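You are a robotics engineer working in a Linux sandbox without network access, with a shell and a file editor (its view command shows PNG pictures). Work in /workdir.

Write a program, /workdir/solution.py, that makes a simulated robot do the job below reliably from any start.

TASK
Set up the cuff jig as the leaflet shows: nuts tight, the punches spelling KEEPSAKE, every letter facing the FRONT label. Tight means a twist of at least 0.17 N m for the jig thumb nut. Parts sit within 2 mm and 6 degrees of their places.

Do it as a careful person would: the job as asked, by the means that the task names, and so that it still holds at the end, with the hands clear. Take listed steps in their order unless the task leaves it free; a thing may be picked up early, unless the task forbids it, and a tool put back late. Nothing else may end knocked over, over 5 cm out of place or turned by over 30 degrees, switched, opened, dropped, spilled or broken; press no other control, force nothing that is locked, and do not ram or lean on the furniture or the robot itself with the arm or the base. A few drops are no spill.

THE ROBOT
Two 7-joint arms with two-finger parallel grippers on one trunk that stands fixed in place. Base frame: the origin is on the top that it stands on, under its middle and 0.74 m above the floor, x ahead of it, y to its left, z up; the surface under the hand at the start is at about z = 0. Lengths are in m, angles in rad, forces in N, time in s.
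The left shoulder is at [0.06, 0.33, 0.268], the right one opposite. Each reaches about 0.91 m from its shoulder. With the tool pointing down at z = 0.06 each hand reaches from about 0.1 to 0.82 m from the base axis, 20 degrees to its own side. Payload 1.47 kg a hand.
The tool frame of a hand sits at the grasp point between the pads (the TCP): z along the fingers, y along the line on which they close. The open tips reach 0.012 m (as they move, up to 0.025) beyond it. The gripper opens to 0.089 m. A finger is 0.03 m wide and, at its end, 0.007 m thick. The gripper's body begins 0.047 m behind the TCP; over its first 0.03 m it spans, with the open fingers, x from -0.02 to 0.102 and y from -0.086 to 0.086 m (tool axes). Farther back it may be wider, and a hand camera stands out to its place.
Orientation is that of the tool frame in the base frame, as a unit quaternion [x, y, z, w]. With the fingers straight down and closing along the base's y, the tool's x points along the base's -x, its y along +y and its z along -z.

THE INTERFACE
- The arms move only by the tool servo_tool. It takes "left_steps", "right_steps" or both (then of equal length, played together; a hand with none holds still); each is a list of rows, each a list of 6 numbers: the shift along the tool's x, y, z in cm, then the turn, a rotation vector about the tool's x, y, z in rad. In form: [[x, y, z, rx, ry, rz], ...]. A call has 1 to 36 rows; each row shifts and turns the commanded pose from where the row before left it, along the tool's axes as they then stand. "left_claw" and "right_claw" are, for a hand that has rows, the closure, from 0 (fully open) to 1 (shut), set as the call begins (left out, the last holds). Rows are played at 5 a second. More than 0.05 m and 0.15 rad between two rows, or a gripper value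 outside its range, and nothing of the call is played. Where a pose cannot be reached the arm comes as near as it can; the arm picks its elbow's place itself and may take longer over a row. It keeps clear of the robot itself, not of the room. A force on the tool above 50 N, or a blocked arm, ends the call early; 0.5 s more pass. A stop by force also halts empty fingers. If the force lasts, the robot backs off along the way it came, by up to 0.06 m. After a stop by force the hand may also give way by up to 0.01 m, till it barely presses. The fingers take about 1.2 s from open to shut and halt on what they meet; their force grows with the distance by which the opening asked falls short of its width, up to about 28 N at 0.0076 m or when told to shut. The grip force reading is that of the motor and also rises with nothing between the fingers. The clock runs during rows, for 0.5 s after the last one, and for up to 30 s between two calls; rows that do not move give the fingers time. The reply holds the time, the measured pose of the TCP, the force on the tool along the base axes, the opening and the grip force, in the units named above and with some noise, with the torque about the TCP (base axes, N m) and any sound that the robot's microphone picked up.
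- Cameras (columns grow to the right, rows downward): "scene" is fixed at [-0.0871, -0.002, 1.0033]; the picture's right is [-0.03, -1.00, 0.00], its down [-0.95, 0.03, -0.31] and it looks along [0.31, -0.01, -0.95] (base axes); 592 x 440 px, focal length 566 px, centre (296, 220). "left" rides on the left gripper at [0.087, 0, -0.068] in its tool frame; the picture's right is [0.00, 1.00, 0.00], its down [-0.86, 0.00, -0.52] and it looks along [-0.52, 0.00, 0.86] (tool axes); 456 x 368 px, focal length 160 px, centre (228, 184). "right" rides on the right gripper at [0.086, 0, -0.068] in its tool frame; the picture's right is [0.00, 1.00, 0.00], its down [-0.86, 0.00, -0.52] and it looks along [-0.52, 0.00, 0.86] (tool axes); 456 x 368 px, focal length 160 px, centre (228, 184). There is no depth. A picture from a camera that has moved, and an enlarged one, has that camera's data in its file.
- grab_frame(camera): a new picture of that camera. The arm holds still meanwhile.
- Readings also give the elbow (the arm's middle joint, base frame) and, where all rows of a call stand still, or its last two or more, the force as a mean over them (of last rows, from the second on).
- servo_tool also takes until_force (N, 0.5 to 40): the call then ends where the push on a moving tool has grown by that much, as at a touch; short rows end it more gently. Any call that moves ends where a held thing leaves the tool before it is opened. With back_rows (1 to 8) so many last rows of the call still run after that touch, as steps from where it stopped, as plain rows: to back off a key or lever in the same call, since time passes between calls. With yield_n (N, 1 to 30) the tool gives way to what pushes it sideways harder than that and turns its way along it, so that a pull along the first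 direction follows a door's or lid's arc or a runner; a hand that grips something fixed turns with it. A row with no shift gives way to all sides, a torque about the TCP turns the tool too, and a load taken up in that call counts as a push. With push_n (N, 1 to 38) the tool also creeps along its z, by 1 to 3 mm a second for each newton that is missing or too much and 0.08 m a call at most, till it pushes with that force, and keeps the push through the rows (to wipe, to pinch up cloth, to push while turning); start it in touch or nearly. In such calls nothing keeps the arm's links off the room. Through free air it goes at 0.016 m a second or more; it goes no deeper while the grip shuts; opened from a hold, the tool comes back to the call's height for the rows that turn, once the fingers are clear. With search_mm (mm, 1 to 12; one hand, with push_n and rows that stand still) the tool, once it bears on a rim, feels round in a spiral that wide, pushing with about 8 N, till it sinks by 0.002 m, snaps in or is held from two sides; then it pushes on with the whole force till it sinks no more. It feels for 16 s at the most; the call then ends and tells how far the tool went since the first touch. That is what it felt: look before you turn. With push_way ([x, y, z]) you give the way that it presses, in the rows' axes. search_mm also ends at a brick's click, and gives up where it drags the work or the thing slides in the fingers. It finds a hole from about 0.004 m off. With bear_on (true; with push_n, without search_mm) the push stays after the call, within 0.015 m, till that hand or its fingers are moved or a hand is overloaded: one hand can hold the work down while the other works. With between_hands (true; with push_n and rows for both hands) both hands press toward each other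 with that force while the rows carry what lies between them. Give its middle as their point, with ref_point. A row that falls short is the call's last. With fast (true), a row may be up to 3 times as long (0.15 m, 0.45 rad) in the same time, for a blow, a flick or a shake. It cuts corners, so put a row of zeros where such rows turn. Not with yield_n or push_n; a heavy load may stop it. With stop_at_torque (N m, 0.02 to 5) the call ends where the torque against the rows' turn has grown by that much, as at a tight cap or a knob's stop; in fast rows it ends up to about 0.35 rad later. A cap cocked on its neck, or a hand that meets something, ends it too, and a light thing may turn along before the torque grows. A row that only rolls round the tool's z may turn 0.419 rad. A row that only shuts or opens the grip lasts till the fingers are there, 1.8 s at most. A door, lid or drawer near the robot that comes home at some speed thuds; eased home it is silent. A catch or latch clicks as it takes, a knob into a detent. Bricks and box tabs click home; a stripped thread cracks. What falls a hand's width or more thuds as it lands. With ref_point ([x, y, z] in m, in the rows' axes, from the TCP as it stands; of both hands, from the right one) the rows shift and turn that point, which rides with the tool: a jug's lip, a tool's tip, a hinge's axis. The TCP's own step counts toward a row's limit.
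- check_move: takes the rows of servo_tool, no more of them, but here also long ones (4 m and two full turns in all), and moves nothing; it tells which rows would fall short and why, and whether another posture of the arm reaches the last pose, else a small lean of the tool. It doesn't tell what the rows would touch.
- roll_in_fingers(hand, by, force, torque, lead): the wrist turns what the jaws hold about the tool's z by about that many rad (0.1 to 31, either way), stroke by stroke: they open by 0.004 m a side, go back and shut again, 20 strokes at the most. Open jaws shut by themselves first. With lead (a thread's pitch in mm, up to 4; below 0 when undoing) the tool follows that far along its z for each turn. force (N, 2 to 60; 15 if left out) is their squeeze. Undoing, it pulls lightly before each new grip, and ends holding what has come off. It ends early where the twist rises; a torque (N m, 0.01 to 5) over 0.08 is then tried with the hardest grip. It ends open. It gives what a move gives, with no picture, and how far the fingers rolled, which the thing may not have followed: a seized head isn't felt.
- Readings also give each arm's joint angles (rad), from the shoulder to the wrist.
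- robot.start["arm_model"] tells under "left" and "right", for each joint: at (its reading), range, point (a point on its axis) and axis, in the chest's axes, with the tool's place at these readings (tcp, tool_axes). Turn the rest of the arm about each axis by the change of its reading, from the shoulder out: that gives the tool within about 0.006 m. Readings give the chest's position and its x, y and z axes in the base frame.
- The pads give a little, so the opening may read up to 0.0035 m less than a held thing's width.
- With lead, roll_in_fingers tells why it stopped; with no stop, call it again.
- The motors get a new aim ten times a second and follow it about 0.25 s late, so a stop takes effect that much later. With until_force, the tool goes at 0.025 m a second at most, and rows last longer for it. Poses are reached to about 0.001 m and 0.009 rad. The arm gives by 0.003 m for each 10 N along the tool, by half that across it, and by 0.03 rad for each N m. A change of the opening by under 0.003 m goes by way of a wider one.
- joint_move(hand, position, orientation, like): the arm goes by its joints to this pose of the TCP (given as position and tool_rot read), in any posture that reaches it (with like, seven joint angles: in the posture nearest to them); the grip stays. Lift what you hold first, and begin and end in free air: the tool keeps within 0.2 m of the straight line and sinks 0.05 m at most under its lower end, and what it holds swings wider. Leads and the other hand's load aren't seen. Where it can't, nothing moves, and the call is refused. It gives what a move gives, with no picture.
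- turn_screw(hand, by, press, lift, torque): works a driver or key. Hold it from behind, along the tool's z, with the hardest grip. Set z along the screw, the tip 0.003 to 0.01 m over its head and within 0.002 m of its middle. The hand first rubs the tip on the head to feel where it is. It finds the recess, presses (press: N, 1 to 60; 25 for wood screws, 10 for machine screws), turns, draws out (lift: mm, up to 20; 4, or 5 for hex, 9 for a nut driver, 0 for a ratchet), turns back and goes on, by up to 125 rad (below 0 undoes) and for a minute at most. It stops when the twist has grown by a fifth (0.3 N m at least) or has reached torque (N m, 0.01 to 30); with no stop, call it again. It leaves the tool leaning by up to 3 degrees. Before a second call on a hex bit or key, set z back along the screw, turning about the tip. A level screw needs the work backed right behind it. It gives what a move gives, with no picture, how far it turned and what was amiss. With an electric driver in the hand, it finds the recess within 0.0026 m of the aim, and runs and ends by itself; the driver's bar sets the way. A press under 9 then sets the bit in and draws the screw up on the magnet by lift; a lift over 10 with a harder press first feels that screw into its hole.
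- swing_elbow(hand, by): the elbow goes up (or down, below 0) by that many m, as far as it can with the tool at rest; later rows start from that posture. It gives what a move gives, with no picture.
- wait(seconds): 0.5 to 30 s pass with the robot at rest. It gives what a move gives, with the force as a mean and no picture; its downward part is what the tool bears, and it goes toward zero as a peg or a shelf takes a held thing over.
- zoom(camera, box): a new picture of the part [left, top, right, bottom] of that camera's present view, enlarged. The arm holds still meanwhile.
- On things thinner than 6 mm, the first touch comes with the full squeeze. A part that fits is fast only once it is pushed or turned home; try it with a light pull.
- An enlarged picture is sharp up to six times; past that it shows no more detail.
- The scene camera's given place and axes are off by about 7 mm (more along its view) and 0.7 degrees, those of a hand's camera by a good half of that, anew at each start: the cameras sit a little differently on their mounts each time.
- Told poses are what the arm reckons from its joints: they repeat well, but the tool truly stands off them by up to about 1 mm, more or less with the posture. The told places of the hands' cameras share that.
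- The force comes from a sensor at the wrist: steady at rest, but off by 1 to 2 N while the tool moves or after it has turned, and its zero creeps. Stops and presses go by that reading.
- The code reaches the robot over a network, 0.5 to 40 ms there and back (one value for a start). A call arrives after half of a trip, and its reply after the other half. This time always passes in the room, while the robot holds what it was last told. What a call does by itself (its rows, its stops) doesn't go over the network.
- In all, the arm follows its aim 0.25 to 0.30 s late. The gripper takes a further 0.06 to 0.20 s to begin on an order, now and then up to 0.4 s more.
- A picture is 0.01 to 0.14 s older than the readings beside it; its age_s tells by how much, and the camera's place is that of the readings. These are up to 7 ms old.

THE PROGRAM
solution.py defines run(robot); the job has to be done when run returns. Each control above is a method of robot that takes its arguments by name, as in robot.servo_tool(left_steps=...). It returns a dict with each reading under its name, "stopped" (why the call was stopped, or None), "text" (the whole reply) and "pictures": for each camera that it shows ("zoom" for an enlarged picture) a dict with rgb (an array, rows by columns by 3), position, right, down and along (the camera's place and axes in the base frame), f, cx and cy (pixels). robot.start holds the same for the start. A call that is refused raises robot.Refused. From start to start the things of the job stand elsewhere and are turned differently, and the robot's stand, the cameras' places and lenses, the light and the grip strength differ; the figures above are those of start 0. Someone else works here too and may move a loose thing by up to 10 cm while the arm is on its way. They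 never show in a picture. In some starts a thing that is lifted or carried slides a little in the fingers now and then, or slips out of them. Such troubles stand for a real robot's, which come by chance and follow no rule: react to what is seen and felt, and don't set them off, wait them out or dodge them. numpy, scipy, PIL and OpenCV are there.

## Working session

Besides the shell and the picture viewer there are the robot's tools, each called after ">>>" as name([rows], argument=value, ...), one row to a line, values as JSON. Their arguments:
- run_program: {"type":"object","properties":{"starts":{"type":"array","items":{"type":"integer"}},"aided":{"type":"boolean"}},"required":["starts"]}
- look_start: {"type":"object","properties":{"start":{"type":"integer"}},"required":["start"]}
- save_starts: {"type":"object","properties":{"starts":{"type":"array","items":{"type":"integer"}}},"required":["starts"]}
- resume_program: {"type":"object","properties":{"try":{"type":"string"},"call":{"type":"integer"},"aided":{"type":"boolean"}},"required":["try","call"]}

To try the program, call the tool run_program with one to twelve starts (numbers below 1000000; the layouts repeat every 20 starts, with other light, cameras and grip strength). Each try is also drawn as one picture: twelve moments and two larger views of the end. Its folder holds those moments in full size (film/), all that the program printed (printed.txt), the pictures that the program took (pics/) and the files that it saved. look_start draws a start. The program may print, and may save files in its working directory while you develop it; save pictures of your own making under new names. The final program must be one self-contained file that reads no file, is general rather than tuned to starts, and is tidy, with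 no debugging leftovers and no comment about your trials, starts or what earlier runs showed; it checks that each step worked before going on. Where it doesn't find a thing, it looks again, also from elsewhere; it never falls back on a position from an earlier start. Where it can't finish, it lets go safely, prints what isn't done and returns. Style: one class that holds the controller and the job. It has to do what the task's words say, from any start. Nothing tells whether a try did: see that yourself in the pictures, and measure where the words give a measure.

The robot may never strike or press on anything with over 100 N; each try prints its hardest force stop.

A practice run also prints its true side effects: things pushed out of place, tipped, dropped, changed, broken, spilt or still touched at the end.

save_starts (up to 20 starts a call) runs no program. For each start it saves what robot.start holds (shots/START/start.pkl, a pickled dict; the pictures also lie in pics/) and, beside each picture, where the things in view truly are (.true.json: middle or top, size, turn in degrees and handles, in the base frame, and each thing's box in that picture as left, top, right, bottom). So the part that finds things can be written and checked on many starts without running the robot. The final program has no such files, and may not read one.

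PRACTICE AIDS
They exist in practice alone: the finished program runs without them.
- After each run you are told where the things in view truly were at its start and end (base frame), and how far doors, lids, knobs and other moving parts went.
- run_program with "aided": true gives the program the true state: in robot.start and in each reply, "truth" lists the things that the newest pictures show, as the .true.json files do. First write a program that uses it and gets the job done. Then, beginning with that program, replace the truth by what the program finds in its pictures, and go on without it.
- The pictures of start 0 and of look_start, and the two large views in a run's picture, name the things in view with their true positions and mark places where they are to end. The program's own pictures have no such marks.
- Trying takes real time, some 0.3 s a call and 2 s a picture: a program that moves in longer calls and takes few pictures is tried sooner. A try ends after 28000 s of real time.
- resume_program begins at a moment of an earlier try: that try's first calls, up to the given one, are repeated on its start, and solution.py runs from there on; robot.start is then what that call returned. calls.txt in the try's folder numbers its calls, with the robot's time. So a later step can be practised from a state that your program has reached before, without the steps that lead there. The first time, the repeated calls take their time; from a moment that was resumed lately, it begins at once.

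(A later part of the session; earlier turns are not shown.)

```bash
cd /workdir && cat src/c_plan.py && sed -n 1,330p src/d_job.py
```

```text
# ---------------------------------------------------------------- grasps and room

def pads(depths, offsets, pitches=range(0, 360, 15)):
    """Ways to lay the pads on a spot: their pitch, how far the tips pass it, how far off their middle it is."""
    return {(pitch, depth, offset): depths[depth] + offsets[offset]
            for pitch, depth, offset in product(pitches, depths, offsets)}


def handling(shape, closings, spots, ways, **traits):
    """Give a shape its traits and its grasps, which are tool poses in its frame.

    A grasp combines a closing (turn of the closing axis from y, width), a spot and a way to lay
    the pads on it.  Spots and ways are dictionaries of their costs.
    """
    rows = np.array([[*turn, *spot, pitch, -offset, 0, depth - fingertip(width), width, spots[spot] + cost]
                     for (turn, width), spot, ((pitch, depth, offset), cost) in product(closings, spots, ways.items())])
    poses = frame(rows[:, 3:6], rows[:, :3]) @ frame(turn=np.outer(rows[:, 6], [0, 1, 0])) @ frame(rows[:, 7:10])
    hull = np.vstack([line(a, b, 8)[:, :3] for a, b in edges_of(shape.bounds)])
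    roomy = distance_to(hand_boxes(30)[6:], placed(inv(poses), hull)).min(1) > 6
    vars(shape).update(traits, grasps=poses[roomy], widths=rows[roomy, 10], costs=rows[roomy, 11])


def turns(*vectors):
    return frame(turn=vectors)


# entry: how deep a part goes into its seat; short: how far above it the part may be let go;
# alike: turns that change nothing; mistakes: poses that pictures confuse; stances: ways to
# stand it on the mat, the most useful first.
handling(BLANK, [(UP * yaw, 16) for yaw in (0, 180)],
         {(x, 0, 0): abs(x) / 20 for x in (0, -20, 20, -40, 40)},
         pads({4.5: 0}, {0: 0}) | pads({1: 1}, {-15: 0, 15: 0}, (150, 160, 200, 210)),
         entry=4.0, short=1.3, alike=yawed([0, 180]), mistakes=frame([[0, 0, -2], [0, 0, 2]]),
         stances=[turns([0, 0, 0])])
handling(BAR, [(UP * yaw, 26) for yaw in (0, 180)] + [((90 * s, 0, 0), 20) for s in SIDES],
         {(x, 0, 0): abs(x) / 20 for x in range(-80, 81, 20)}, pads({5: 0, 1: 0.7, -3: 2}, {0: 0}),
         entry=33.0, short=2.5, alike=yawed([0, 180]), mistakes=turns([90, 0, 0]),
         stances=[turns([0, 0, 0]), turns([0, 90, 0], [0, -90, 0]), turns([180, 0, 0], [90, 0, 0], [-90, 0, 0])])
handling(NUT, [(UP * yaw, 23.4) for yaw in range(0, 360, 15)],
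         {(0, 0, 2.5): 0}, pads({6: 0, 3: 0.5, 0: 1.5}, {0: 0, -6: 0.5, 6: 0.5}),
         entry=7.0, short=3.0, alike=yawed(np.arange(0, 360, 30)), mistakes=frame([[0, 0, 5]], [180, 0, 0]),
         stances=[turns([0, 0, 0]), frame(turn=[90, 0, 0]) @ yawed(np.arange(0, 360, 30)), turns([180, 0, 0])])
handling(PUNCH, [(UP * yaw, 10) for yaw in range(0, 360, 90)],
         {(0, 0, 25): 0, (0, 0, 10): 0.6, (0, 0, -5): 1.5},
         pads({10: 0, 4: 0.5, 0.5: 1, -2: 2.5}, {0: 0, -10: 0.3, 10: 0.3}),
         entry=25.0, short=6.0, alike=yawed([0]), mistakes=frame([[0, 0, 8.2]], [180, 0, 0]),
         stances=[frame(turn=[90, 0, 0]) @ yawed([0, 90, 180, 270])])

MAP_CORNER, MAP_SIZE = np.array([-100, -850]), np.array([1000, 1600])


def map_cell(points):
    """Indices into a map of the table, which has cells of 1 mm."""
    index = (np.rint(points[..., :2]).astype(int) - MAP_CORNER).clip(0, MAP_SIZE - 1)
    return index[..., 0], index[..., 1]


def headroom(heights, poses, points):
    """How far the points, given in the poses' frames, stay above a height map."""
    where = placed(poses, points)
    return (where[..., 2] - heights[map_cell(where)]).min()


@cache
def hand_skin(width, gap):
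    """Points on the fingers, from shut on a part to a gap beside it, and on the rest of the hand."""
    shut, opened = hand_boxes(width), hand_boxes(min(width + 2 * gap, 89))
    boxes = np.stack([np.minimum(shut, opened)[..., 0], np.maximum(shut, opened)[..., 1]], -1)
    return np.vstack([skin(box, 4) for box in boxes[:4]]), np.vstack([skin(box, 12) for box in boxes[4:]])


def backed(tool, distance):
    """The tool drawn upward in the plane of its pads."""
    return frame(distance * unit(UP - tool[2, 1] * tool[:3, 1])) @ tool


def levelled(pose, axes, limit=6):
    """The pose with those of its axes that are nearly level made level."""
    for axis in axes:
        slope = np.degrees(np.arcsin(pose[2, axis].clip(-1, 1)))
        if abs(slope) < limit:
            pose = nudged(pose, np.r_[0, 0, 0, slope * unit(np.cross(UP, pose[:3, axis]))], np.eye(3))
    return pose


def make_thing(name, shape, base=None, seat=(0, 0, 0), letter=None):
    """A thing of the job; a part has its seat on a base."""
    return Record(name=name, shape=shape, base=base, seat=frame(seat), letter=letter,
                  pose=None, mounted=False, tight=False, tries=0)


class CuffJigJob:
    """The controller and the job.  One arm works at a time while the other is raised out of the way."""

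    def __init__(self, robot):
        self.robot, self.state, self.hand = robot, robot.start, None
        self.arms = robot.start["arm_model"]
        self.chest = frame(1000 * np.array(self.state["chest position"]))
        self.chest[:3, :3] = np.transpose(self.state["chest axes"])
        self.shoulders = {hand: placed(self.chest, 1000 * np.array(arm["point"]))[0] for hand, arm in self.arms.items()}
        self.offsets = {hand: 1000 * np.array(self.state[hand + "_position"])
                        - self.tool_behind(self.state["pictures"][hand])[:3, 3] for hand in self.arms}
        self.mounts, self.grey, self.floor = {}, 1.0, 5.0
        self.ground, self.room = np.zeros(MAP_SIZE, np.float32), np.zeros(MAP_SIZE, np.float32)
        self.blocked_poses, self.load = [], np.zeros((0, 3))
        self.jig, self.rack = make_thing("jig", JIG), make_thing("rack", RACK)
        self.blank = make_thing("blank", BLANK, self.jig, (0, 0, 28))
        self.bar = make_thing("guide bar", BAR, self.jig, (0, 0, 44))
        self.nuts = [make_thing(side + " nut", NUT, self.jig, (x, 0, 67)) for side, x in zip(("left", "right"), STUDS)]
        self.punches = [make_thing(f"punch {i + 1} ({letter})", PUNCH, self.bar, (x, 0, 20), letter)
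                        for i, (letter, x) in enumerate(zip(WORD, SLOTS))]
        self.parts = [self.blank, self.bar, *self.nuts, *self.punches]

    # ------------------------------------------------------------ arm

    @property
    def tool(self):
        turn = Rotation.from_quat(self.state[self.hand + "_tool_rot"]).as_rotvec(degrees=True)
        return frame(1000 * np.array(self.state[self.hand + "_position"]), turn)

    @property
    def opening(self):
        return 1000 * self.state[self.hand + "_gripper_width"]

    @property
    def joints(self):
        return np.array(self.state[self.hand + "_joint angles"])

    def bearing(self, point):
        x, y = point[:2] - self.shoulders[self.hand][:2]
        return np.degrees(np.arctan2(y, x))

    def forward(self, joints):
        """The tool's pose at these joint angles, and the joints' axes and points."""
        arm = self.arms[self.hand]
        axes, points = np.array(arm["axis"]), 1000 * np.array(arm["point"])
        links = [self.chest]
        for link in frame(points, np.degrees(axes * (joints - arm["at"])[:, None])) @ frame(-points):
            links.append(links[-1] @ link)
        end = frame(1000 * np.array(arm["tcp"]))
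        end[:3, :3] = np.transpose(arm["tool_axes"])
        links = np.array(links[1:])
        return links[-1] @ end, np.einsum("ijk,ik->ij", links[:, :3, :3], axes), placed(links, points[:, None])[:, 0]

    def posture(self, pose):
        """Joint angles with an upright elbow for a tool pose, and how far they stay from trouble (rad)."""
        arm = self.arms[self.hand]
        joints = np.array([arm["axis"][0][2] * np.radians(self.bearing(pose[:3, 3])), 0, 0, 2, 0, 1.14, 0])
        now, axes, _ = self.forward(joints)
        twist = inv(now) @ pose
        joints[6] = np.arctan2(twist[1, 0] - twist[0, 1], twist[0, 0] + twist[1, 1]) * (axes[6] @ now[:3, 2])
        for _ in range(25):
            now, axes, points = self.forward(joints)
            miss = np.r_[pose[:3, 3] - now[:3, 3], 200 * np.radians(turn_of(pose @ inv(now)))]
            if norm(miss) < 0.5:
                joints[6] = (joints[6] + np.pi) % (2 * np.pi) - np.pi
                low, high = np.transpose(arm["range"])
                spare = np.minimum(joints - low, high - joints) - [0, 0, 0, 0, 0.2, 0.1, 0.2]
                return joints, min(spare.min(), joints[3] - 0.5, joints[5] - 0.1)
            slopes = np.c_[np.cross(axes, now[:3, 3] - points), 200 * axes].T * [1, 1, 0, 1, 1, 1, 1]
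            step = slopes.T @ np.linalg.solve(slopes @ slopes.T + 50 * np.eye(6), miss)
            joints = joints + step / max(1, 2 * abs(step).max())
        return joints, -1.0

    def servo(self, path, opening=None, pace=35.0, **guards):
        """Take the tool through the poses at pace mm a row; True if nothing stopped it."""
        rows, at = [], self.tool
        for goal in path:
            distance, angle = apart(at, goal)
            count = int(max(distance / pace, angle / 7)) + 1
            shift, turn = (goal[:3, 3] - at[:3, 3]) / count, turn_of(inv(at) @ goal) / count
            for _ in range(count):
                rows.append(np.r_[shift @ at[:3, :3] / 10, np.radians(turn)].tolist())
                at = frame(shift) @ at @ frame(turn=turn)
        rows = rows or [[0.0] * 6]
        if opening is not None:
            guards[self.hand + "_claw"] = float(np.clip(1 - opening / 89, 0, 1))
        for first in range(0, len(rows), 36):
            self.state = self.robot.servo_tool(**{self.hand + "_steps": rows[first:first + 36]}, **guards)
            if self.state["stopped"]:
                return False
        return True

    def grip(self, opening):
        self.servo([], opening)

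    def settle(self, goal, within=0.4):
        """Go to a nearby pose and take out what the joints' friction leaves."""
        for _ in range(4):
            distance, angle = apart(self.tool, goal)
            if distance < within and angle < within or not self.servo([goal], pace=15):
                break

    def swing(self, pose, joints):
        try:
            self.state = self.robot.joint_move(
                hand=self.hand, position=(pose[:3, 3] / 1000).tolist(), like=joints.tolist(),
                orientation=Rotation.from_matrix(pose[:3, :3]).as_quat().tolist())
        except self.robot.Refused:
            return False
        return not self.state["stopped"]

    def route(self, goal, margin):
        """Poses on the joints' way to above a goal, high enough for the hand and what it holds."""
        points = np.vstack([*hand_skin(round(self.opening), 3), self.load])
        path = np.array([self.forward(joints)[0] for joints in np.linspace(self.joints, self.posture(goal)[0], 25)])
        path[0], path[-1] = self.tool, goal
        own = np.linspace(path[0, 2, 3], path[-1, 2, 3], len(path))
        path[:, 2, 3] = 0
        path[:, 2, 3] = own.clip(margin - headroom(self.relief(margin), path, points))
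        return path

    def travel(self, goal):
        """Bring the hand to a pose, or as low over it as is safe; False if the arm can't."""
        path = self.route(goal, 30)
        joints, spare = self.posture(path[-1])
        if spare < 0.03:
            return False
        if apart(self.tool, path[0])[0] > 3:
            self.servo(path[:1])
        return self.swing(path[-1], joints)

    def use(self, hand):
        """Raise the other arm out of the way and go on with this one."""
        if hand == self.hand:
            return
        self.hand = "left" if hand == "right" else "right"
        self.withdraw()
        twist = self.joints[2]
        joints = np.array([0.45 - twist, 0, twist, 0.35, 0, 1.9, self.joints[6]])
        if not self.swing(self.forward(joints)[0], joints):
            raise RuntimeError(f"the {self.hand} arm can't be raised out of the way")
        self.hand = hand
        if self.mounts:
            self.grip(89)
            if hand in self.mounts:
                self.locate(self.jig)
            elif not self.calibrate():
                raise RuntimeError(f"the {hand} camera does not see the jig")

    def withdraw(self):
        if self.tool[2, 3] < 230:
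            self.servo([raised(self.tool, 250 - self.tool[2, 3])])

    # ------------------------------------------------------------ what is known of the table

    def scene(self, *without):
        """(shape, pose) of the things whose places are known."""
        return [(thing.shape, thing.pose) for thing in [self.jig, self.rack, *self.parts]
                if thing.pose is not None and not any(thing is other for other in without)]

    def relief(self, margin, without=None):
        """Height map of the table, the robot's columns and the known things, widened by a margin."""
        heights = self.ground.copy()
        columns = [shoulder + circle(0, 65, 50)[:, :3] for shoulder in self.shoulders.values()]
        points = np.vstack(columns + [placed(pose, shape.points) for shape, pose in self.scene(without)])
        np.maximum.at(heights, map_cell(points), points[:, 2])
        heights = cv2.morphologyEx(heights, cv2.MORPH_CLOSE, np.ones((5, 5)))
        return cv2.dilate(heights, np.ones((2 * margin + 1,) * 2))

    def assembly(self, thing):
        """A thing and the parts mounted on it."""
        return [thing] + [part for part in self.parts if part.mounted and thing is self.jig]

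    def shift(self, thing, pose):
        for part in self.assembly(thing)[1:]:
            part.pose = pose @ inv(thing.pose) @ part.pose
        thing.pose = pose

    # ------------------------------------------------------------ looking

    @staticmethod
    def tool_behind(picture):
        axes = Rotation.from_matrix(np.c_[picture["right"], picture["down"], picture["along"]])
        return frame(1000 * np.array(picture["position"]), axes.as_rotvec(degrees=True)) @ inv(MOUNT)

    def photograph(self, points, margin=12):
        """An enlarged picture, from where the hand is, of the points and a margin round them."""
        mount, full = self.mounts.get(self.hand, MOUNT), self.robot.start["pictures"][self.hand]
        size = np.array(full["rgb"].shape[1::-1])
        view = Record(camera=self.tool @ mount, f=full["f"], centre=size / 2)
        pixels = project(view, points[:, None] + margin * square(0, 1, 1, 0)).reshape(-1, 2).clip(0, size)
        half = size / 2 * np.clip((np.ptp(pixels, axis=0) / size).max(), 1 / 5, 1)
        middle = ((pixels.min(0) + pixels.max(0)) / 2).clip(half, size - half)
        box = np.rint(np.r_[middle - half, middle + half]).astype(int).tolist()
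        picture = self.robot.zoom(camera=self.hand, box=box)["pictures"]["zoom"]
        tool = frame(self.offsets[self.hand]) @ self.tool_behind(picture)
        return make_shot(picture, tool, mount, self.opening, self.grey)

    def close_ups(self, shape, poses):
        """Pictures that show a shape at all of the poses: one for each half if it is long."""
        corners = corners_of(shape.bounds)
        halves = [corners.clip([0, -99, -99]), corners.clip(None, [0, 99, 99])] if corners.max() > 50 else [corners]
        return [self.photograph(placed(np.array(poses), half).reshape(-1, 3)) for half in halves]

    def views(self, centre, yaws=None, height=135, pitch=0):
        """Turn the camera round a point; yields at each view that the arm reaches."""
        out = (centre - self.shoulders[self.hand]) * [1, 1, 0]
        position = centre + UP * height + unit(out) * (np.clip(norm(out), 225, 680) - norm(out))
        for yaw in self.bearing(centre) - np.array([300, 180, 60]) if yaws is None else yaws:
            if self.travel(downward(position, yaw, pitch)):
                yield

    def orbit(self, centre, radius):
        ring = np.vstack([centre + circle(0, radius, 0)[:, :3], centre + UP * 40, centre - UP * 40])
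        return [self.photograph(ring, 0) for _ in self.views(centre)]

    def overviews(self):
        """Pairs of wide pictures of the table, from one place after another."""
        for x, y in ((340, -110), (360, -300), (360, 120)):
            centre = np.array([x, y, self.floor])
            yaws = self.bearing(centre) - np.array([40, 220])
            yield [self.photograph(centre + square(0, 230, 420, 0)) for _ in self.views(centre, yaws, 335, 20)]

    def calibrate(self):
        """Measure how the camera sits on the hand, from views of the jig and the open fingers."""
        pose, shots, guesses = self.jig.pose, [], []
        members = [(thing.shape, inv(pose) @ thing.pose) for thing in self.assembly(self.jig)]
        for _ in self.views(pose[:3, 3] + UP * 25, turn_of(pose)[2] + np.arange(4) * 90):
            fingers = placed(self.tool, finger_shape(self.opening).points)
            shot = self.photograph(np.vstack([placed(pose, corners_of(JIG.bounds)), fingers]), 4)
            found, scores = climb(JIG, np.array([pose] * 16), [shot], np.array([6, 6, 5, 0, 0, 1.5]), tries=60)
            guess, quality = fit(members, found[scores.argmax()], [shot], (9, 9, 9, 0.7, 0.7, 3))
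            if quality > 0.42:
                shots.append(shot)
                guesses.append(guess)
        if len(shots) < 3:
            return False
        self.mounts[self.hand], pose = fit_mount(shots, guesses, members)
        self.shift(self.jig, levelled(pose, (0, 1)))
        return True

    def find_front(self):
        """Turn the jig's frame so that the lettered label is on its -y side."""
        print_strength = {0: 0.045, 180: 0.045}
        for yaw in print_strength:
            face = self.jig.pose @ yawed(yaw) @ frame([0, -30, 9], [90, 0, 0])
            facing = np.degrees(np.arctan2(face[1, 2], face[0, 2]))
            for _ in self.views(self.jig.pose[:3, 3], facing + np.array([180, 155, 205])):
                shade = np.log(patch(self.photograph(placed(face, square(0, 20, 5, 0))), face, 18, 3).mean(0) + 12)
                print_strength[yaw] = (shade - cv2.GaussianBlur(shade[None], (0, 0), 10)[0]).std()
                break
        if max(print_strength.values()) < 1.5 * min(print_strength.values()):
            raise RuntimeError("the FRONT label was not found")
        self.jig.pose = self.jig.pose @ yawed(max(print_strength, key=print_strength.get))

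    def map_table(self, shots):
        """Note the board, the bare parts of its mat, and the leaflet that rises behind it."""
        x, y = np.indices(MAP_SIZE // 2) * 2 + MAP_CORNER[:, None, None]
        grid, ring = np.dstack([x, y, 0 * x + self.floor]), placed(self.jig.pose, loop(square(0, 125, 50, 0))[:, :3])
        votes = np.zeros(x.shape)
        for shot in shots:
            tone = shot.log - np.median(shot.log[cell(shot, project(shot, ring))], 0)
            plain = np.ptp(tone, axis=2) < 0.2
            where = cell(shot, project(shot, grid))
            votes += np.where(plain & (abs(tone[..., 1]) < 0.45), 1, -1.5)[where] * shot.clear[where]
            paper = (np.ptp(tone, axis=2) < 0.25) & (tone[..., 1] > 0.1)
            for ends in on_level(shot, segments(shot, "wood"), 0):
                away = unit(np.cross(UP, ends[1] - ends[0]))
                behind = away @ (ends[0] - self.jig.pose[:3, 3])
                away = away * np.sign(behind)
                beyond = cell(shot, project(shot, np.linspace(*ends) + 8 * away))
                if norm(ends[1] - ends[0]) > 100 and abs(behind) > 150 and away[0] > 0.7 and paper[beyond].mean() > 0.6:
                    foot = np.linspace(*(ends + np.outer(SIDES, 60 * unit(ends[1] - ends[0]))), 600)
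                    slope = (foot + np.multiply.outer(np.arange(190), away + 2 * UP)[:, None]).reshape(-1, 3)
                    np.maximum.at(self.ground, map_cell(slope), slope[:, 2].clip(max=275))
        bare = cv2.morphologyEx(np.uint8(votes > 0), cv2.MORPH_OPEN, np.ones((5, 5))).repeat(2, 0).repeat(2, 1)
        labels = cv2.connectedComponents(bare)[1]
        mat = np.uint8(labels == 1 + np.bincount(labels[map_cell(ring)], minlength=2)[1:].argmax())
        if mat.any():
            self.room = cv2.distanceTransform(mat, cv2.DIST_L2, 3)
            board = cv2.fillConvexPoly(0 * mat, cv2.convexHull(cv2.findNonZero(mat)), 1)
            self.ground = np.maximum(self.ground, np.float32(self.floor) * cv2.dilate(board, np.ones((11, 11))))

    def vacant(self, thing):
        """A test of poses for a thing: its core is above the table and inside no other thing."""
        size = np.ptp(thing.shape.bounds, axis=1)
        core = np.outer(np.linspace(-0.35, 0.35, 7), np.diag(size)[size.argmax()]) + thing.shape.bounds.mean(1)

        def test(poses):
            points = placed(poses, core)
            free = points[..., 2].min(1) > -3
            for shape, pose in self.scene(*self.assembly(thing)):
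                if not (thing.shape is PUNCH and (shape is RACK or shape is BAR)):
                    solid = shape.boxes if len(shape.boxes) else [shape.bounds]
                    free &= (distance_to(solid, placed(inv(pose), points)) < -1).sum(1) < 2
            return free
        return test

    def candidates(self, thing, guesses, shots):
        """The poses near rough guesses at which a thing's edges are met, best first."""
        shape, group, leeway = thing.shape, self.assembly(thing), (9,) * 6
        members = [(shape, np.eye(4))] + [(part.shape, inv(thing.pose) @ part.pose) for part in group[1:]]
        others = self.scene(*group)
        if not thing.base:
            guesses = [raised(levelled(guess, (0, 1), 30), self.floor - guess[2, 3]) for guess in guesses]
            leeway = (9, 9, 1, 0.02, 0.02, 9)
        fits = sorted((fit(members, guess, shots, leeway, scene=others) for guess in guesses), key=lambda f: -f[1])
        fits = fits[:3 if shape is PUNCH else 1]
        if thing.base:
            fits += [fit(members, pose @ slip, shots, scene=others) for pose, _ in fits for slip in shape.mistakes]
        return [pose for pose, quality in sorted(fits, key=lambda f: -f[1])
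                if quality > 0.45 and self.vacant(thing)(pose[None])[0]]

    def recognise(self, thing, guesses, shots):
        """The pose of a thing, from rough guesses and pictures from several sides, or None."""
        shape, before = thing.shape, self.jig.pose if thing.pose is None else thing.pose
        for pose in self.candidates(thing, guesses, shots):
            if shape is PUNCH:
                match, letter, pose = read_punch(pose, shots, self.scene(thing))
                if match < 0.68 or letter != thing.letter:
                    continue
                return pose
            if shape is NUT:
                return levelled(pose @ yawed(np.degrees(np.arctan2(pose[2, 1], pose[2, 0]))), (0, 2))
            if shape is BAR:
                evidence = chamfer_evidence(pose, shots) + 5 * pose[:3, 2] @ before[:3, 2]
                pose = levelled(pose @ frame(turn=[180 * (evidence < 0), 0, 0]), (1, 2), 2)
            if shape is BLANK:
                if max(coppery(pose, shot) for shot in shots) < 0.3:
                    continue
```

```bash
cd /workdir && sed -n 330,1000p src/d_job.py
```

```text
                    continue
                pose = levelled(pose @ frame(turn=[180 * (pose[2, 2] < 0), 0, 0]), (1,))
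            return pose @ yawed(180 * (pose[:3, 0] @ self.jig.pose[:3, 0] < 0))
        return None

    def details(self, shape, pose):
        """Close pictures of what tells one side of a part from the other: a bar's slots, a punch's ends."""
        if shape is BAR:
            return [self.photograph(placed(pose, square(0, 18, 5, 0))) for _ in self.views(pose[:3, 3], None, 70, 15)]
        shots = []
        for end in placed(pose, np.outer(SIDES, UP * 35)):
            x, y, _ = pose[:3, 3] - end
            shots += [self.photograph(end[None], 20) for _ in self.views(end, [np.degrees(np.arctan2(y, x))], 60)]
        return shots

    def inspect(self, thing, centre):
        """Look for a thing round a point, from several sides; returns its pose or None."""
        shape = thing.shape
        shots = self.orbit(centre, np.ptp(shape.bounds) / 2 + (40 if shape is PUNCH or shape is NUT else 20))
        if len(shots) < 2:
            return None
        guesses = list(detect(shape, shots, self.floor, self.vacant(thing), 5)[0])
        guesses = self.candidates(thing, guesses + [thing.pose] * (thing.pose is not None), shots)
        pose = self.recognise(thing, guesses, shots)
        if guesses and (shape is BAR and not thing.mounted or shape is PUNCH and pose is None):
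            pose = self.recognise(thing, guesses, shots + self.details(shape, guesses[0]))
        return pose

    def places_to_look(self, thing, shots):
        """Where a thing was last known, what ever wider pictures suggest, and then the table bit by bit."""
        last = (self.jig if thing.pose is None else thing).pose[:3, 3]
        if thing.pose is not None:
            yield last
            shots = self.orbit(last, 100 + np.ptp(thing.shape.bounds) / 2)
        for wide in chain([shots], self.overviews()):
            poses, scores = detect(thing.shape, wide, self.floor, self.vacant(thing), 40) if wide else ([], [])
            if len(poses):
                yield from poses[distinct(poses, scores, 3, 50, 360), :3, 3]
        grid = np.array(list(product(range(130, 600, 100), range(-540, 400, 100), [self.floor + 15])))
        yield from grid[np.argsort(norm(grid - last, axis=1))[:24]]

    def locate(self, thing, shots=()):
        """Find a thing wherever it is now."""
        for centre in self.places_to_look(thing, shots):
            pose = self.inspect(thing, centre)
            if pose is not None and norm((pose[:3, 3] - centre)[:2]) > 40:
                self.shift(thing, pose)
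                pose = self.inspect(thing, pose[:3, 3])
            if pose is not None:
                return self.shift(thing, pose)
        raise RuntimeError(f"the {thing.name} was not found")

    def track(self, thing, shots, load=()):
        """A thing's pose in pictures from one place, or None if it is not where it was."""
        group = self.assembly(thing)
        members = [(member.shape, inv(thing.pose) @ member.pose) for member in group]
        lean = 2 if thing.shape is PUNCH else 0.05
        pose, quality = fit(members, thing.pose, shots, (1, 1, 0.2, lean, lean, 2), scene=[*self.scene(*group), *load])
        return pose if quality > 0.42 and apart(pose, thing.pose)[0] < 4 else None

    def read_rack(self):
        """Find the punches that stand in the rack and share them out by their letters."""
        stands = sorted(self.rack.pose @ RACK_STANDS, key=lambda stand: apart(stand, self.jig.pose)[0])
        for turn in (0, 40, -40):
            ends, unread = placed(np.array(stands), np.outer(SIDES, UP * 35)).reshape(-1, 3), []
            yaws = self.bearing(ends.mean(0)) + turn - np.array([300, 180, 60])
            shots = [self.photograph(ends) for _ in self.views(ends.mean(0), yaws)]
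            for stand in stands if shots else []:
                poses, scores = climb(PUNCH, np.array([stand] * 8), shots, np.array([2, 2, 0.3, 4, 4, 3]))
                pose, quality = fit([(PUNCH, np.eye(4))], poses[scores.argmax()], shots, scene=self.scene(), reach=1)
                match, letter, pose = read_punch(pose, shots, self.scene())
                takers = [punch for punch in self.punches if punch.letter == letter and punch.pose is None]
                if quality > 0.45 and match > 0.68 and takers:
                    takers[0].pose = pose
                else:
                    unread.append(stand)
            if not unread:
                return
            stands = unread

    def survey(self):
        """Find the jig, calibrate the camera on it, and find everything else."""
        for shots in self.overviews():
            for pose in detect(JIG, shots[:1], self.floor, count=2)[0] if shots else []:
                self.jig.pose = raised(levelled(pose, (0, 1), 30), self.floor - pose[2, 3])
                if self.calibrate():
                    break
            if self.mounts:
                break
        else:
            raise RuntimeError("the jig was not found")
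        self.floor = self.jig.pose[2, 3]
        ring = placed(self.jig.pose, loop(square(0, 125, 50, 0))[:, :3])
        mat = np.median(shots[0].rgb[cell(shots[0], project(shots[0], ring))], 0)
        self.grey = mat / mat.mean()
        self.find_front()
        shots = next(self.overviews())
        self.map_table(shots)
        self.locate(self.rack, shots)
        self.read_rack()
        for part in (self.bar, *self.nuts, self.blank):
            self.locate(part, shots)

    # ------------------------------------------------------------ planning

    def destinations(self, part):
        """(base, poses in its frame) that a part may be taken to: its seat, else places to regrasp it."""
        yield part.base, part.seat @ part.shape.alike
        heights = self.relief(3, part)
        if part.shape is PUNCH:
            mouths = (self.rack.pose @ RACK_STANDS)[:, :3, 3]
            empty = RACK_STANDS[heights[map_cell(mouths)] < self.floor + 26]
            yield self.rack, (empty[:, None] @ yawed([0, 90, 180, 270])).reshape(-1, 4, 4)
        room = self.free_mat(heights)
        spots = frame(np.pad(np.argwhere(room[::8, ::8] > 25) * 8 + MAP_CORNER, ((0, 0), (0, 1))))
        spots = spots[distinct(spots, room[map_cell(spots[:, :3, 3])], 4, 70, 360)]
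        for stances in part.shape.stances:
            foot = placed(stances[0], part.shape.points)[:, 2].min()
            poses = spots[:, None, None] @ yawed(np.arange(0, 360, 45))[:, None] @ raised(stances, self.floor - foot)
            poses = poses.reshape(-1, 4, 4)
            yield None, poses[room[map_cell(placed(poses, part.shape.points[::7]))].min(1) > 8]

    def free_mat(self, heights):
        """Map of how far the bare, empty mat reaches round each place."""
        return np.minimum(self.room, cv2.distanceTransform(np.uint8(heights < self.floor + 1.5), cv2.DIST_L2, 3))

    def grasp_judge(self, part, gap):
        """A function that prices the risk of a tool pose at the part: infinite if it is not possible."""
        tight, easy, wide = (self.relief(margin, part) for margin in (int(gap > 3), 3, 7))

        def price(tool, width):
            fingers, body = hand_skin(width, gap)
            way = np.array([backed(tool, distance) for distance in (0, 12, 30)])
            if headroom(tight, way, fingers) < -1.6 or headroom(wide, way, body) < 3:
                return np.inf
            spare = min(self.posture(tool)[1], self.posture(raised(tool, 80))[1])
            if spare < 0.05:
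                return np.inf
            failures = sum(np.all(np.less(apart(tool, pose), (12, 20))) for pose in self.blocked_poses)
            return (headroom(easy, way, fingers) < 0) + 8 * max(0, 0.2 - spare) + 4 * failures
        return price

    def plan(self, part, gap, held=None):
        """The cheapest grasp and destination for a part, or None; a held grasp is kept to set it aside."""
        shape, price = part.shape, self.grasp_judge(part, gap)
        corners = np.vstack([corners_of(box) for box in hand_boxes(70)[6:]] + [square(0, 16, 5, fingertip(70))])

        def leaning(tools):
            tilt = np.degrees(np.arccos(-tools[..., 2, 2].clip(-1, 1)))
            bottom = (tools[..., 2, :3] @ corners.T).min(-1) + tools[..., 2, 3]
            return np.where((tilt < 92) & (bottom > 0) & (abs(tools[..., 2, 1]) < 0.72), (tilt / 25) ** 2, np.inf)

        grasps, widths = (held.grasp[None], [held.width]) if held else (shape.grasps, shape.widths)
        first_cost = np.zeros(1) if held else shape.costs + leaning(part.pose @ grasps)
        pick_price = cache(lambda index: 0 if held else price(part.pose @ grasps[index], widths[index]))
        usable = np.flatnonzero(np.isfinite(first_cost))
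        for base, places in islice(self.destinations(part), bool(held), None):
            goals = base.pose @ places if base else places
            costs = first_cost[usable] + leaning(goals[:, None] @ grasps[usable])
            best, least = None, 30.0
            for goal, index in zip(*np.unravel_index(np.argsort(costs, axis=None), costs.shape)):
                cost, index = costs[goal, index], usable[index]
                if cost >= least:
                    break
                cost += pick_price(index)
                if cost < least:
                    tool = goals[goal] @ grasps[index]
                    cost += price(tool, widths[index])
                if cost < least:
                    view = placed(raised(goals[goal], shape.entry + 4), corners_of(shape.bounds))
                    cost += 3 * screened(view, (raised(tool, shape.entry) @ MOUNT)[:3, 3], self.scene(part)).mean()
                if cost < least:
                    best = Record(grasp=grasps[index], width=widths[index], gap=gap, base=base, place=places[goal])
                    least = cost
            if best:
                return best
        return None

    def plan_drag(self, part):
        """A tool pose with shut fingers on top of a part, and a shift that draws the part into the open."""
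        points, price = placed(part.pose, part.shape.points), self.grasp_judge(part, 0)
        maps = [self.relief(margin, part) for margin in (0, 8, 16, 24)]
        fingers = hand_skin(0, 0)[0]

        def crowding(shift):
            way = [(maps[0], points + share * shift) for share in (0.25, 0.5, 0.75, 1)]
            end = [(heights, points + shift) for heights in maps]
            return (10 * sum(np.mean(heights[map_cell(at)] > at[:, 2] + 3) for heights, at in way)
                    + sum(np.mean(abs(heights[map_cell(at)] - self.floor) > 3) for heights, at in end))

        own = np.zeros(MAP_SIZE, np.float32)
        np.maximum.at(own, map_cell(points), points[:, 2])
        own = cv2.dilate(own, np.ones((3, 3)))
        spots = points[distinct(frame(points), -norm(points - part.pose[:3, 3], axis=1), 25, 8, 360)]
        for shift in sorted(circle(0, 35, 0)[::3, :3], key=crowding)[:6]:
            for spot, yaw in product(spots, range(0, 360, 15)):
                tool = downward(spot, self.bearing(spot) - 180 + yaw)
                tool = raised(tool, -headroom(own, tool, fingers))
                if price(tool, 0) < 4 and price(frame(shift) @ tool, 0) < 4:
                    return tool, shift
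        raise RuntimeError(f"the {part.name} lies where the hand can't get at it")

    # ------------------------------------------------------------ handling

    def holds(self, plan):
        return abs(self.opening - plan.width + 1) < 3.5

    def approach(self, tool, opening):
        """Bring the hand a little above a pose, with the fingers at an opening; True if it got there."""
        above = backed(tool, 32)
        if not self.travel(above):
            return False
        self.grip(opening)
        return self.servo([above], pace=20) and apart(self.tool, above)[0] < 4

    def let_go(self, plan):
        self.grip(plan.width + 2 * plan.gap)
        self.load = self.load[:0]
        self.servo([backed(self.tool, 35)], pace=15)

    def drag(self, part):
        """Draw a part that can't be gripped where it lies into the open, under the finger tips."""
        tool, shift = self.plan_drag(part)
        self.blocked_poses.append(tool)
        if self.approach(tool, 0):
            if not self.servo([raised(tool, -5)], pace=4, until_force=4):
                self.servo([frame(shift) @ self.tool], pace=3, push_n=6)
            self.servo([raised(self.tool, 35)], pace=15)

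    def pick(self, part, plan):
        """Grip a part, after a last look at it from close by; True if it is in the fingers."""
        tool = part.pose @ plan.grasp
        if not self.approach(tool, plan.width + 2 * plan.gap):
            self.blocked_poses.append(tool)
            return False
        pose = self.track(part, self.close_ups(part.shape, [part.pose]))
        if pose is None:
            return False
        part.pose, tool = pose, raised(pose @ plan.grasp, -1.5 * (part.shape is BLANK))
        self.settle(backed(tool, 24), plan.gap / 4)
        touched = not self.servo([tool], pace=4, until_force=4)
        if apart(self.tool, tool)[0] < 4.5:
            # A flat blank is only caught if the finger tips stay pressed on what it lies on.
            press = {"push_n": 5} if part.shape is BLANK and (touched or pose[2, 3] < self.floor + 4) else {}
            if press:
                self.servo([self.tool] * 5, **press)
            plan.grasp = inv(pose) @ raised(tool, self.tool[2, 3] - tool[2, 3])
            self.servo([self.tool] * 4, 0, **press)
            if self.holds(plan):
                return True
        self.blocked_poses.append(tool)
        self.let_go(plan)
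        return False

    def carry(self, part, plan):
        """Bring a held part over its destination."""
        self.load = placed(inv(plan.grasp), part.shape.points)
        if self.holds(plan):
            goal = (plan.base.pose @ plan.place if plan.base else plan.place) @ plan.grasp
            path = self.route(goal, 10)[::3]
            self.servo([*path, raised(goal, min(path[-1, 2, 3] - goal[2, 3], part.shape.entry + 14))], pace=20)

    def sight(self, part, plan):
        """See how the part sits in the fingers; returns the pose of its destination, if that is seen."""
        shape, expected = part.shape, self.tool @ inv(plan.grasp)
        goal = plan.base.pose @ plan.place if plan.base else plan.place
        shots = self.close_ups(shape, [expected, raised(goal, shape.entry / 2)])
        tool = shots[0].tool
        expected, axes, members = tool @ inv(plan.grasp), tool[:3, :3], [(shape, np.eye(4))]
        leeway = (1, 0.1, 1, 0.1, 1.5, 0.2)
        pose, quality = fit(members, expected, shots, leeway, axes, reach=1)
        slid, scores = climb(shape, np.array([expected] * 24), shots, np.array([6, 0, 6, 0, 8, 0]), axes)
        for guess in slid[distinct(slid, scores, 4, 1.5, 3)]:
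            other, better = fit(members, guess, shots, leeway, axes, reach=1)
            if better > quality + 0.04:
                pose, quality = other, better
        if quality > 0.35:
            plan.grasp = inv(pose) @ tool
        if not plan.base:
            return goal
        base = self.track(plan.base, shots, [(shape, tool @ inv(plan.grasp))])
        return None if base is None else base @ plan.place

    def lower(self, goal, shape):
        """Feel the way down to a goal; returns how far above it the tool was stopped."""
        gap = self.tool[2, 3] - goal[2, 3]
        for _ in range(4):
            self.servo([raised(self.tool, -gap - 2)], pace=1 + shape.entry / 15, until_force=4)
            before, gap = gap, self.tool[2, 3] - goal[2, 3]
            if gap < shape.short or gap > min(shape.entry - 2, before - 2):
                break
        return gap

    def put(self, part, plan):
        """Take a held part to its destination and set it down; True if it went all the way."""
        shape, base_checked = part.shape, False
        self.carry(part, plan)
        for _ in range(8):
            if not self.holds(plan):
                break
            place = self.sight(part, plan)
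            if place is None and not base_checked:
                self.locate(plan.base.base or plan.base)
                self.carry(part, plan)
                base_checked = True
                continue
            goal = (plan.base.pose @ plan.place if place is None else place) @ plan.grasp
            if self.grasp_judge(part, 2)(goal, plan.width) == np.inf:
                break
            hover = raised(goal, shape.entry + 4 if plan.base else 6)
            far = apart(self.tool, hover)[0] > 3
            self.settle(hover, 1.0 if far or shape is PUNCH else 0.4)
            if not far and self.holds(plan):
                if self.lower(goal, shape) < shape.short:
                    return True
                self.servo([hover], pace=10)
        return False

    def lay_down(self):
        """Lower whatever is held onto the freest part of the mat."""
        room = self.free_mat(self.relief(3))
        goal = self.tool
        goal[:2, 3] = np.unravel_index(room.argmax(), room.shape) + MAP_CORNER
        if room.any():
            self.servo(self.route(goal, 20)[::3], pace=20)
        self.servo([raised(self.tool, -self.tool[2, 3])], pace=4, until_force=4)

    def move(self, part, plan):
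        """Take a part to its destination, or else set it aside; True if it was set down, not lost."""
        in_hole = part.shape is PUNCH and abs(part.pose[2, 2]) > 0.96
        lift = 28 * part.pose[:3, 2] * np.sign(part.pose[2, 2]) if in_hole else 8 * UP
        self.servo([frame(lift) @ self.tool], pace=10)
        part.pose = None
        down = self.put(part, plan)
        if not down and self.holds(plan):
            aside = self.plan(part, plan.gap, plan)
            down, plan = aside and self.put(part, aside), aside or plan
        if not down and self.holds(plan):
            self.lay_down()
        pose = self.tool @ inv(plan.grasp)
        part.pose = pose if down else raised(pose, self.floor + 20 - pose[2, 3])
        self.let_go(plan)
        return down

    def seated(self, part):
        """Whether the part's last seen pose is its seat."""
        off = inv(part.base.pose @ part.seat) @ part.pose
        if part.shape is NUT:
            return norm(off[:2, 3]) < 1.8 and -8 < off[2, 3] < 3 and off[2, 2] > 0.99
        return (norm(off[:3, 3]) < 1.9 and apart(off, part.shape.alike)[1].min() < 5
                and abs(off[2, 0]) * part.shape.bounds[0, 1] < 1.1)

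    def mount(self, part):
        """Make one move that brings a part towards its seat, and see what came of it."""
        self.use("right")
        if part.pose is None:
            self.locate(part)
        plan, down, seen = self.plan(part, 4.5) or self.plan(part, 2), True, None
        if not plan:
            self.drag(part)
        elif self.pick(part, plan):
            down = self.move(part, plan)
            if down and part.shape is PUNCH:
                seen = self.track(part, self.close_ups(PUNCH, [part.pose]))
        if seen is None:
            self.grip(89)
            self.locate(part)
        else:
            part.pose = seen
        nearly = apart(part.pose, part.base.pose @ part.seat)[0] < 8 and not self.seated(part)
        if nearly or not down:
            self.review()
        part.mounted = self.seated(part)

    def wrench(self, nut, jig):
        """Tool pose on the axis of a nut's stud, with the pads round the nut's rim."""
        stud = (jig @ nut.seat)[:3, 3]
        return downward([*stud[:2], nut.pose[2, 3] - 3 + fingertip(24)], self.bearing(stud) - 180)

    def screw(self, tool):
        """Roll the nut under the tool until the twist is reached; True if it was."""
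        self.settle(raised(tool, 14))
        self.servo([tool], pace=3, until_force=5)
        for _ in range(5):
            if abs(self.tool[2, 3] - tool[2, 3] + 3) > 6 or norm((self.tool - tool)[:2, 3]) > 3:
                break
            self.state = self.robot.roll_in_fingers(hand=self.hand, by=31, lead=1.0, torque=TWIST)
            if "torque" in (self.state["stopped"] or ""):
                return True
        return False

    def tighten(self, nut):
        """Run a nut down and tighten it, with an arm that has room to turn there."""
        self.use("right" if norm((nut.pose[:3, 3] - self.shoulders["right"])[:2]) > 222 else "left")
        if self.approach(self.wrench(nut, self.jig.pose), 36):
            jig = self.track(self.jig, [self.photograph(nut.pose[None, :3, 3], 50)])
            if jig is not None:
                nut.tight = self.screw(self.wrench(nut, jig))
                self.grip(36)
                self.servo([raised(self.tool, 35)], pace=15)
        self.grip(89)
        nut.mounted = False
        self.review()
        nut.pose = raised(self.jig.pose @ nut.seat, -6 * nut.tight)
        self.locate(nut)
        nut.mounted = self.seated(nut)
        nut.tight = nut.tight and nut.mounted and nut.pose[2, 3] < self.bar.pose[2, 3] + 18.5

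    def review(self):
        """Look at the jig again, and at whether the parts that can be seen on it are still in their seats."""
        self.grip(89)
        self.locate(self.jig)
        parts = [part for part in self.assembly(self.jig)[1:]
                 if not screened(placed(part.pose, part.shape.points), part.pose[:3, 3] + 500 * UP, self.scene(part)).mean() > 0.6]
        poses = [self.jig.pose, raised(self.jig.pose, 35)]
        shots = [shot for _ in self.views(poses[1][:3, 3]) for shot in self.close_ups(JIG, poses)] if parts else []
        for part in parts:
            pose = self.recognise(part, [part.pose], shots)
            if pose is None or apart(pose, part.pose)[0] > 1.5:
                self.locate(part)
            else:
                part.pose = pose
            part.mounted = self.seated(part)
            part.tight &= part.mounted

    # ------------------------------------------------------------ the job

    def open_steps(self):
        """(action, part) for all that is still to do, in the leaflet's order."""
        return ([(self.mount, part) for part in (self.blank, self.bar, *self.nuts) if not part.mounted]
                + [(self.tighten, nut) for nut in self.nuts if not nut.tight]
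                + [(self.mount, punch) for punch in self.punches if not punch.mounted])

    def run(self):
        try:
            self.use("right")
            self.survey()
            self.work()
        except (RuntimeError, self.robot.Refused) as trouble:
            print(f"Stopped: {trouble}. Not done:",
                  ", ".join(f"{action.__name__} {part.name}" for action, part in self.open_steps()))
            if len(self.load):
                self.lay_down()
                self.grip(self.opening + 10)
        self.withdraw()

    def work(self):
        while self.open_steps():
            action, part = self.open_steps()[0]
            part.tries += 1
            if part.tries > 14:
                raise RuntimeError(f"too many tries with the {part.name}")
            action(part)
            if not self.open_steps():
                self.review()


def run(robot):
    CuffJigJob(robot).run()
```

```bash
cd /workdir && cat src/z_dev.py off.py ed.py mkres.py build.sh lg.sh rp.py; ls runs; nproc
```

```text
# ================= development harness =================
import pickle, time, traceback, zlib
np.set_printoptions(precision=1, suppress=True, linewidth=200)
LOG = None
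def six(T): return np.r_[T[:3, 3], turn_of(T)]
def ypr(T):
    return np.r_[T[:3, 3], Rotation.from_matrix((T @ frame(turn=[0, 180, 0]))[:3, :3]).as_euler('ZYX', degrees=True)]
def log(*a):
    print(*a, file=LOG, flush=True)
class Recorder:
    def __init__(s, robot):
        s.r, s.start, s.Refused, s.n, s.truth = robot, robot.start, robot.Refused, 0, []
        s.f = open('rec.pkl', 'wb'); pickle.dump(robot.start, s.f)
    def __getattr__(s, name):
        def call(**kw):
            s.n += 1
            try: out = getattr(s.r, name)(**kw)
            except s.Refused as e:
                pickle.dump((name, kw, str(e)), s.f); log('   ', s.n, name, 'REFUSED', e, np.round(kw.get('position', 0), 3).tolist()); raise
            pickle.dump((name, kw, out), s.f); s.f.flush()
            if name != 'zoom':
                h = kw.get('hand') or [k for k in kw if k.endswith('_steps')][0][:-6]
                T = frame(1000 * np.array(out[h + '_position']), Rotation.from_quat(out[h + '_tool_rot']).as_rotvec(degrees=True))
                extra = {k: v for k, v in out.items() if k[:4] not in ('left', 'righ', 'ches', 'text', 'trut', 'pict', 'stop', 't')}
                log('     .', s.n, name[:5], h[0], 't', out['t'], ypr(T), 'w', round(1000 * out[h + '_gripper_width'], 1), 'F', out[h + '_force'], *(['T', out[h + '_torque'], 'q', out[h + '_joint angles']] if name[:4] == 'roll' or out['stopped'] else []), out['stopped'] or '', extra or '')
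            else: s.truth = out.get('truth') or []; log('     .', s.n, 'zoom')
            return out
        return call
NAMES = dict(steel='cuff jig', copper='copper cuff blank', blue='blue guide bar', brass='jig thumb nut', dark='cuff punch', wood='')
def err(job, shape, pose):
    c = [t for t in job.robot.truth if t['name'] == NAMES[shape.colour]]
    if not c or pose is None: return ''
    t = min(c, key=lambda t: norm(np.array(t['centre']) * 1000 - pose[:3, 3]))
    return 'ERR %s tilt %s/%.1f' % (pose[:3, 3] - np.array(t['centre']) * 1000 + UP * 33.5 * (shape is JIG), t['tilt'], np.degrees(np.arccos(min(1, pose[2, 2]))))
_fit = fit
QS = []
def fit(*a, **k):
    out = _fit(*a, **k); QS.append(round(float(out[1]), 2)); return out
_ce, _rp = chamfer_evidence, read_punch
def chamfer_evidence(*a):
    out = _ce(*a); QS.insert(0, ('chamfer', float(out))); return out
def read_punch(*a):
    out = _rp(*a); QS.insert(0, out[1] + '%.2f' % out[0]); return out
def show(v):
    if isinstance(v, np.ndarray): return six(v) if v.shape == (4, 4) else v if v.size < 8 else '..'
    if isinstance(v, Record): return v.name if hasattr(v, 'name') else ('grasp', six(v.grasp), v.base and v.base.name, six(v.place)) if hasattr(v, 'grasp') else '.'
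    if isinstance(v, (list, tuple)): return '[%d]' % len(v)
    return v
def hook(name):
    f = getattr(CuffJigJob, name)
    def g(self, *a, **k):
        big = name in ('mount', 'tighten', 'survey', 'locate', 'review')
        if name in ('mount', 'tighten'): pickle.dump(snapshot(self), open('snap_%d.pkl' % self.robot.n, 'wb'))
        if big: log('>>', name, *[show(v) for v in a[:1]], 'call', self.robot.n)
        del QS[:]; t = time.process_time()
        old = a[1].grasp if name == 'sight' else None
        out = f(self, *a, **k)
        more = ''
        if name in ('recognise', 'track'): more = err(self, a[0].shape, out)
        if name == 'sight': more = 'slid %s %s' % (six(inv(old) @ a[1].grasp @ inv(old)) * 0 + np.r_[inv(a[1].grasp)[:3, 3] - inv(old)[:3, 3], turn_of(inv(a[1].grasp) @ old)], err(self, a[0].shape, self.tool @ inv(a[1].grasp)))
        if name == 'calibrate' and out: more = '%s %s' % (self.mounts[self.hand][:3, 3] - MOUNT[:3, 3], err(self, JIG, self.jig.pose))
        if name == 'read_rack': more = [p.letter for p in self.punches if p.pose is not None]
        if name == 'seated': more = six(inv(a[0].base.pose @ a[0].seat) @ a[0].pose)
        if name == 'settle': more = np.r_[self.tool[:3, 3] - a[0][:3, 3], turn_of(self.tool @ inv(a[0]))]
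        if not big: log('  ', name, *[show(v) for v in a[:1] if name != 'settle'], '->', show(out), QS[:14] or '', more, 'cpu %.1f' % (time.process_time() - t))
        del QS[:]
        return out
    g.__name__ = name
    setattr(CuffJigJob, name, g)
def snapshot(job):
    return dict(hand=job.hand, mounts=job.mounts, grey=job.grey, floor=job.floor, offsets=job.offsets,
                maps=zlib.compress(pickle.dumps((np.uint16(job.ground.round()), np.uint8(job.room > 0)))),
                things=[(t.pose, t.mounted, t.tight) for t in [job.jig, job.rack, *job.parts]])
def restore(job, s):
    job.hand, job.mounts, job.grey, job.floor, job.offsets = s['hand'], s['mounts'], s['grey'], s['floor'], s['offsets']
    g, r = pickle.loads(zlib.decompress(s['maps'])); job.ground = np.float32(g); job.room = cv2.distanceTransform(r, cv2.DIST_L2, 3)
    for t, v in zip([job.jig, job.rack, *job.parts], s['things']): t.pose, t.mounted, t.tight = v
for _n in 'mount tighten survey locate review recognise track sight calibrate read_rack seated settle plan pick carry put lower screw find_front drag plan_drag lay_down'.split():
    if hasattr(CuffJigJob, _n): hook(_n)
def scenario(job):
    job.run()
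def run(robot):
    global LOG
    LOG = open('log.txt', 'w')
    for h in ('left', 'right'):
        if h not in robot.start.setdefault('pictures', {}): robot.start['pictures'][h] = robot.grab_frame(camera=h)['pictures'][h]
    job = CuffJigJob(Recorder(robot))
    try: scenario(job)
    except Exception: log(traceback.format_exc()); print(traceback.format_exc()[-600:])
    log('END', job.state['t'], [(p.name, p.mounted) for p in job.parts if not p.mounted], [n.tight for n in job.nuts])
import pickle,glob,time,sys,os,zlib,re
exec(''.join(open('/workdir/src/'+f).read() for f in ('a_geo.py','b_vis.py','c_plan.py','d_job.py')))
exec(''.join(open('/workdir/dv.py').readlines()[2:]))
from rp import recs
_z=open('/workdir/src/z_dev.py').read()
exec(_z[_z.index('def snapshot'):_z.index('for _n in')])
class Run:
        s.path=path; s.R=recs(path); s.job=CuffJigJob(Record(start=s.R[0][2]))
        s.snaps=sorted(int(re.findall(r'snap_(\d+)',f)[0]) for f in glob.glob(path+'/snap_*.pkl'))
        if s.snaps: s.at(s.snaps[-1])
    def at(s,n):
        k=max([m for m in s.snaps if m<=n] or s.snaps[:1]); restore(s.job,pickle.load(open(f'{s.path}/snap_{k}.pkl','rb')))
        s.job.state=s.state(n); return s.job
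    def state(s,n):
        while s.R[n][0]=='zoom' or isinstance(s.R[n][2],str): n-=1
        return s.R[n][2]
    def shot(s,n):
        name,kw,out=s.R[n]; j=s.job; h=kw['camera']; p=out['pictures']['zoom']
        t=make_shot(p,frame(j.offsets[h])@j.tool_behind(p),j.mounts[h],1000*s.state(n)[h+'_gripper_width'],j.grey); t.truth=out.get('truth'); t.n=n; return t
    def shots(s,a,b): return [s.shot(n) for n in range(a,b+1) if s.R[n][0]=='zoom']
def P(*v): return frame(v[:3],v[3:])
def sub(path, old, new, count=1):
    s=open(path).read(); assert s.count(old)>=1,(path,old); open(path,'w').write(s.replace(old,new,count))
def cut(path, a, b, new):
    s=open(path).read(); i=s.index(a); j=s.index(b,i) if b else len(s); open(path,'w').write(s[:i]+new+s[j:])
A,B,C,D,Z=['/workdir/src/'+f for f in ('a_geo.py','b_vis.py','c_plan.py','d_job.py','z_dev.py')]
import sys,base64,os
run,n,code=sys.argv[1:4]
b=base64.b64encode(open(f'runs/{run}/snap_{n}.pkl','rb').read())
open('src/s_res.py','w').write(f"import base64\ndef P(*v): return frame(v[:3], v[3:])\ndef scenario(job):\n    restore(job, pickle.loads(base64.b64decode({b!r})))\n"+''.join('    '+l+'\n' for l in code.split('\n')))
os.system('./build.sh dev src/s_res.py')
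#!/bin/sh
# build.sh final | dev [scenario file]
cd /workdir
cat src/a_geo.py src/b_vis.py src/c_plan.py src/d_job.py > solution.py
[ "$1" = dev ] && cat src/z_dev.py $2 >> solution.py
python3 -c "import time;t=time.time();import solution;print('import ok',round(time.time()-t,1))"
#!/bin/sh
# lg.sh run from-pattern [to-pattern] : condensed log
sed -n "/$2/,/${3:-^END}/p" /workdir/runs/$1/log.txt | grep -v -E "zoom$" | sed -E 's/ cpu [0-9.]+//; s/ +/ /g; s/array//g; s/\{.head pan, tilt.: \[[^]]*\]//; s/ T \[[^]]*\] q \[[^]]*\]//; s/stopped in row ([0-9]+) \(([a-z]+) hand\): the force on the tool changed.*/TOUCH \1/'
import pickle, numpy as np, cv2
def recs(path):
    f=open(path+'/rec.pkl','rb'); out=[('start',{},pickle.load(f))]
    while True:
        try: out.append(pickle.load(f))
        except EOFError: return out
def sheet(R, ns, out, cols=3, scale=1.0):
    ims=[]
    for n in ns:
        if R[n][0]!='zoom': continue
        im=np.ascontiguousarray(R[n][2]['pictures']['zoom']['rgb'][...,::-1]).copy()
        im=cv2.resize(im,(int(640*scale),int(516*scale)),interpolation=cv2.INTER_AREA)
        cv2.putText(im,str(n),(5,20),0,0.7,(0,0,255),2); ims.append(im)
    while len(ims)%cols: ims.append(0*ims[0])
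    cv2.imwrite(out,np.vstack([np.hstack(ims[i:i+cols]) for i in range(0,len(ims),cols)]))
if __name__=='__main__':
    import sys
    R=recs(sys.argv[1]); ns=[]
    for a in sys.argv[4:]:
        ns+=list(range(int(a.split('-')[0]),int(a.split('-')[-1])+1))
    sheet(R,ns,'v/s.png',int(sys.argv[2]),float(sys.argv[3]))
002_start0
003_start3
004_start1
005_start1
006_start10
006_start12
006_start17
006_start28
006_start3
006_start5
007_start15
007_start3
007_start5
008_start0
008_start1
008_start10
009_start0
010_start0
011_start0
012_start0
013_start0
013_start1
013_start10
013_start12
013_start15
013_start17
013_start3
013_start5
2
```

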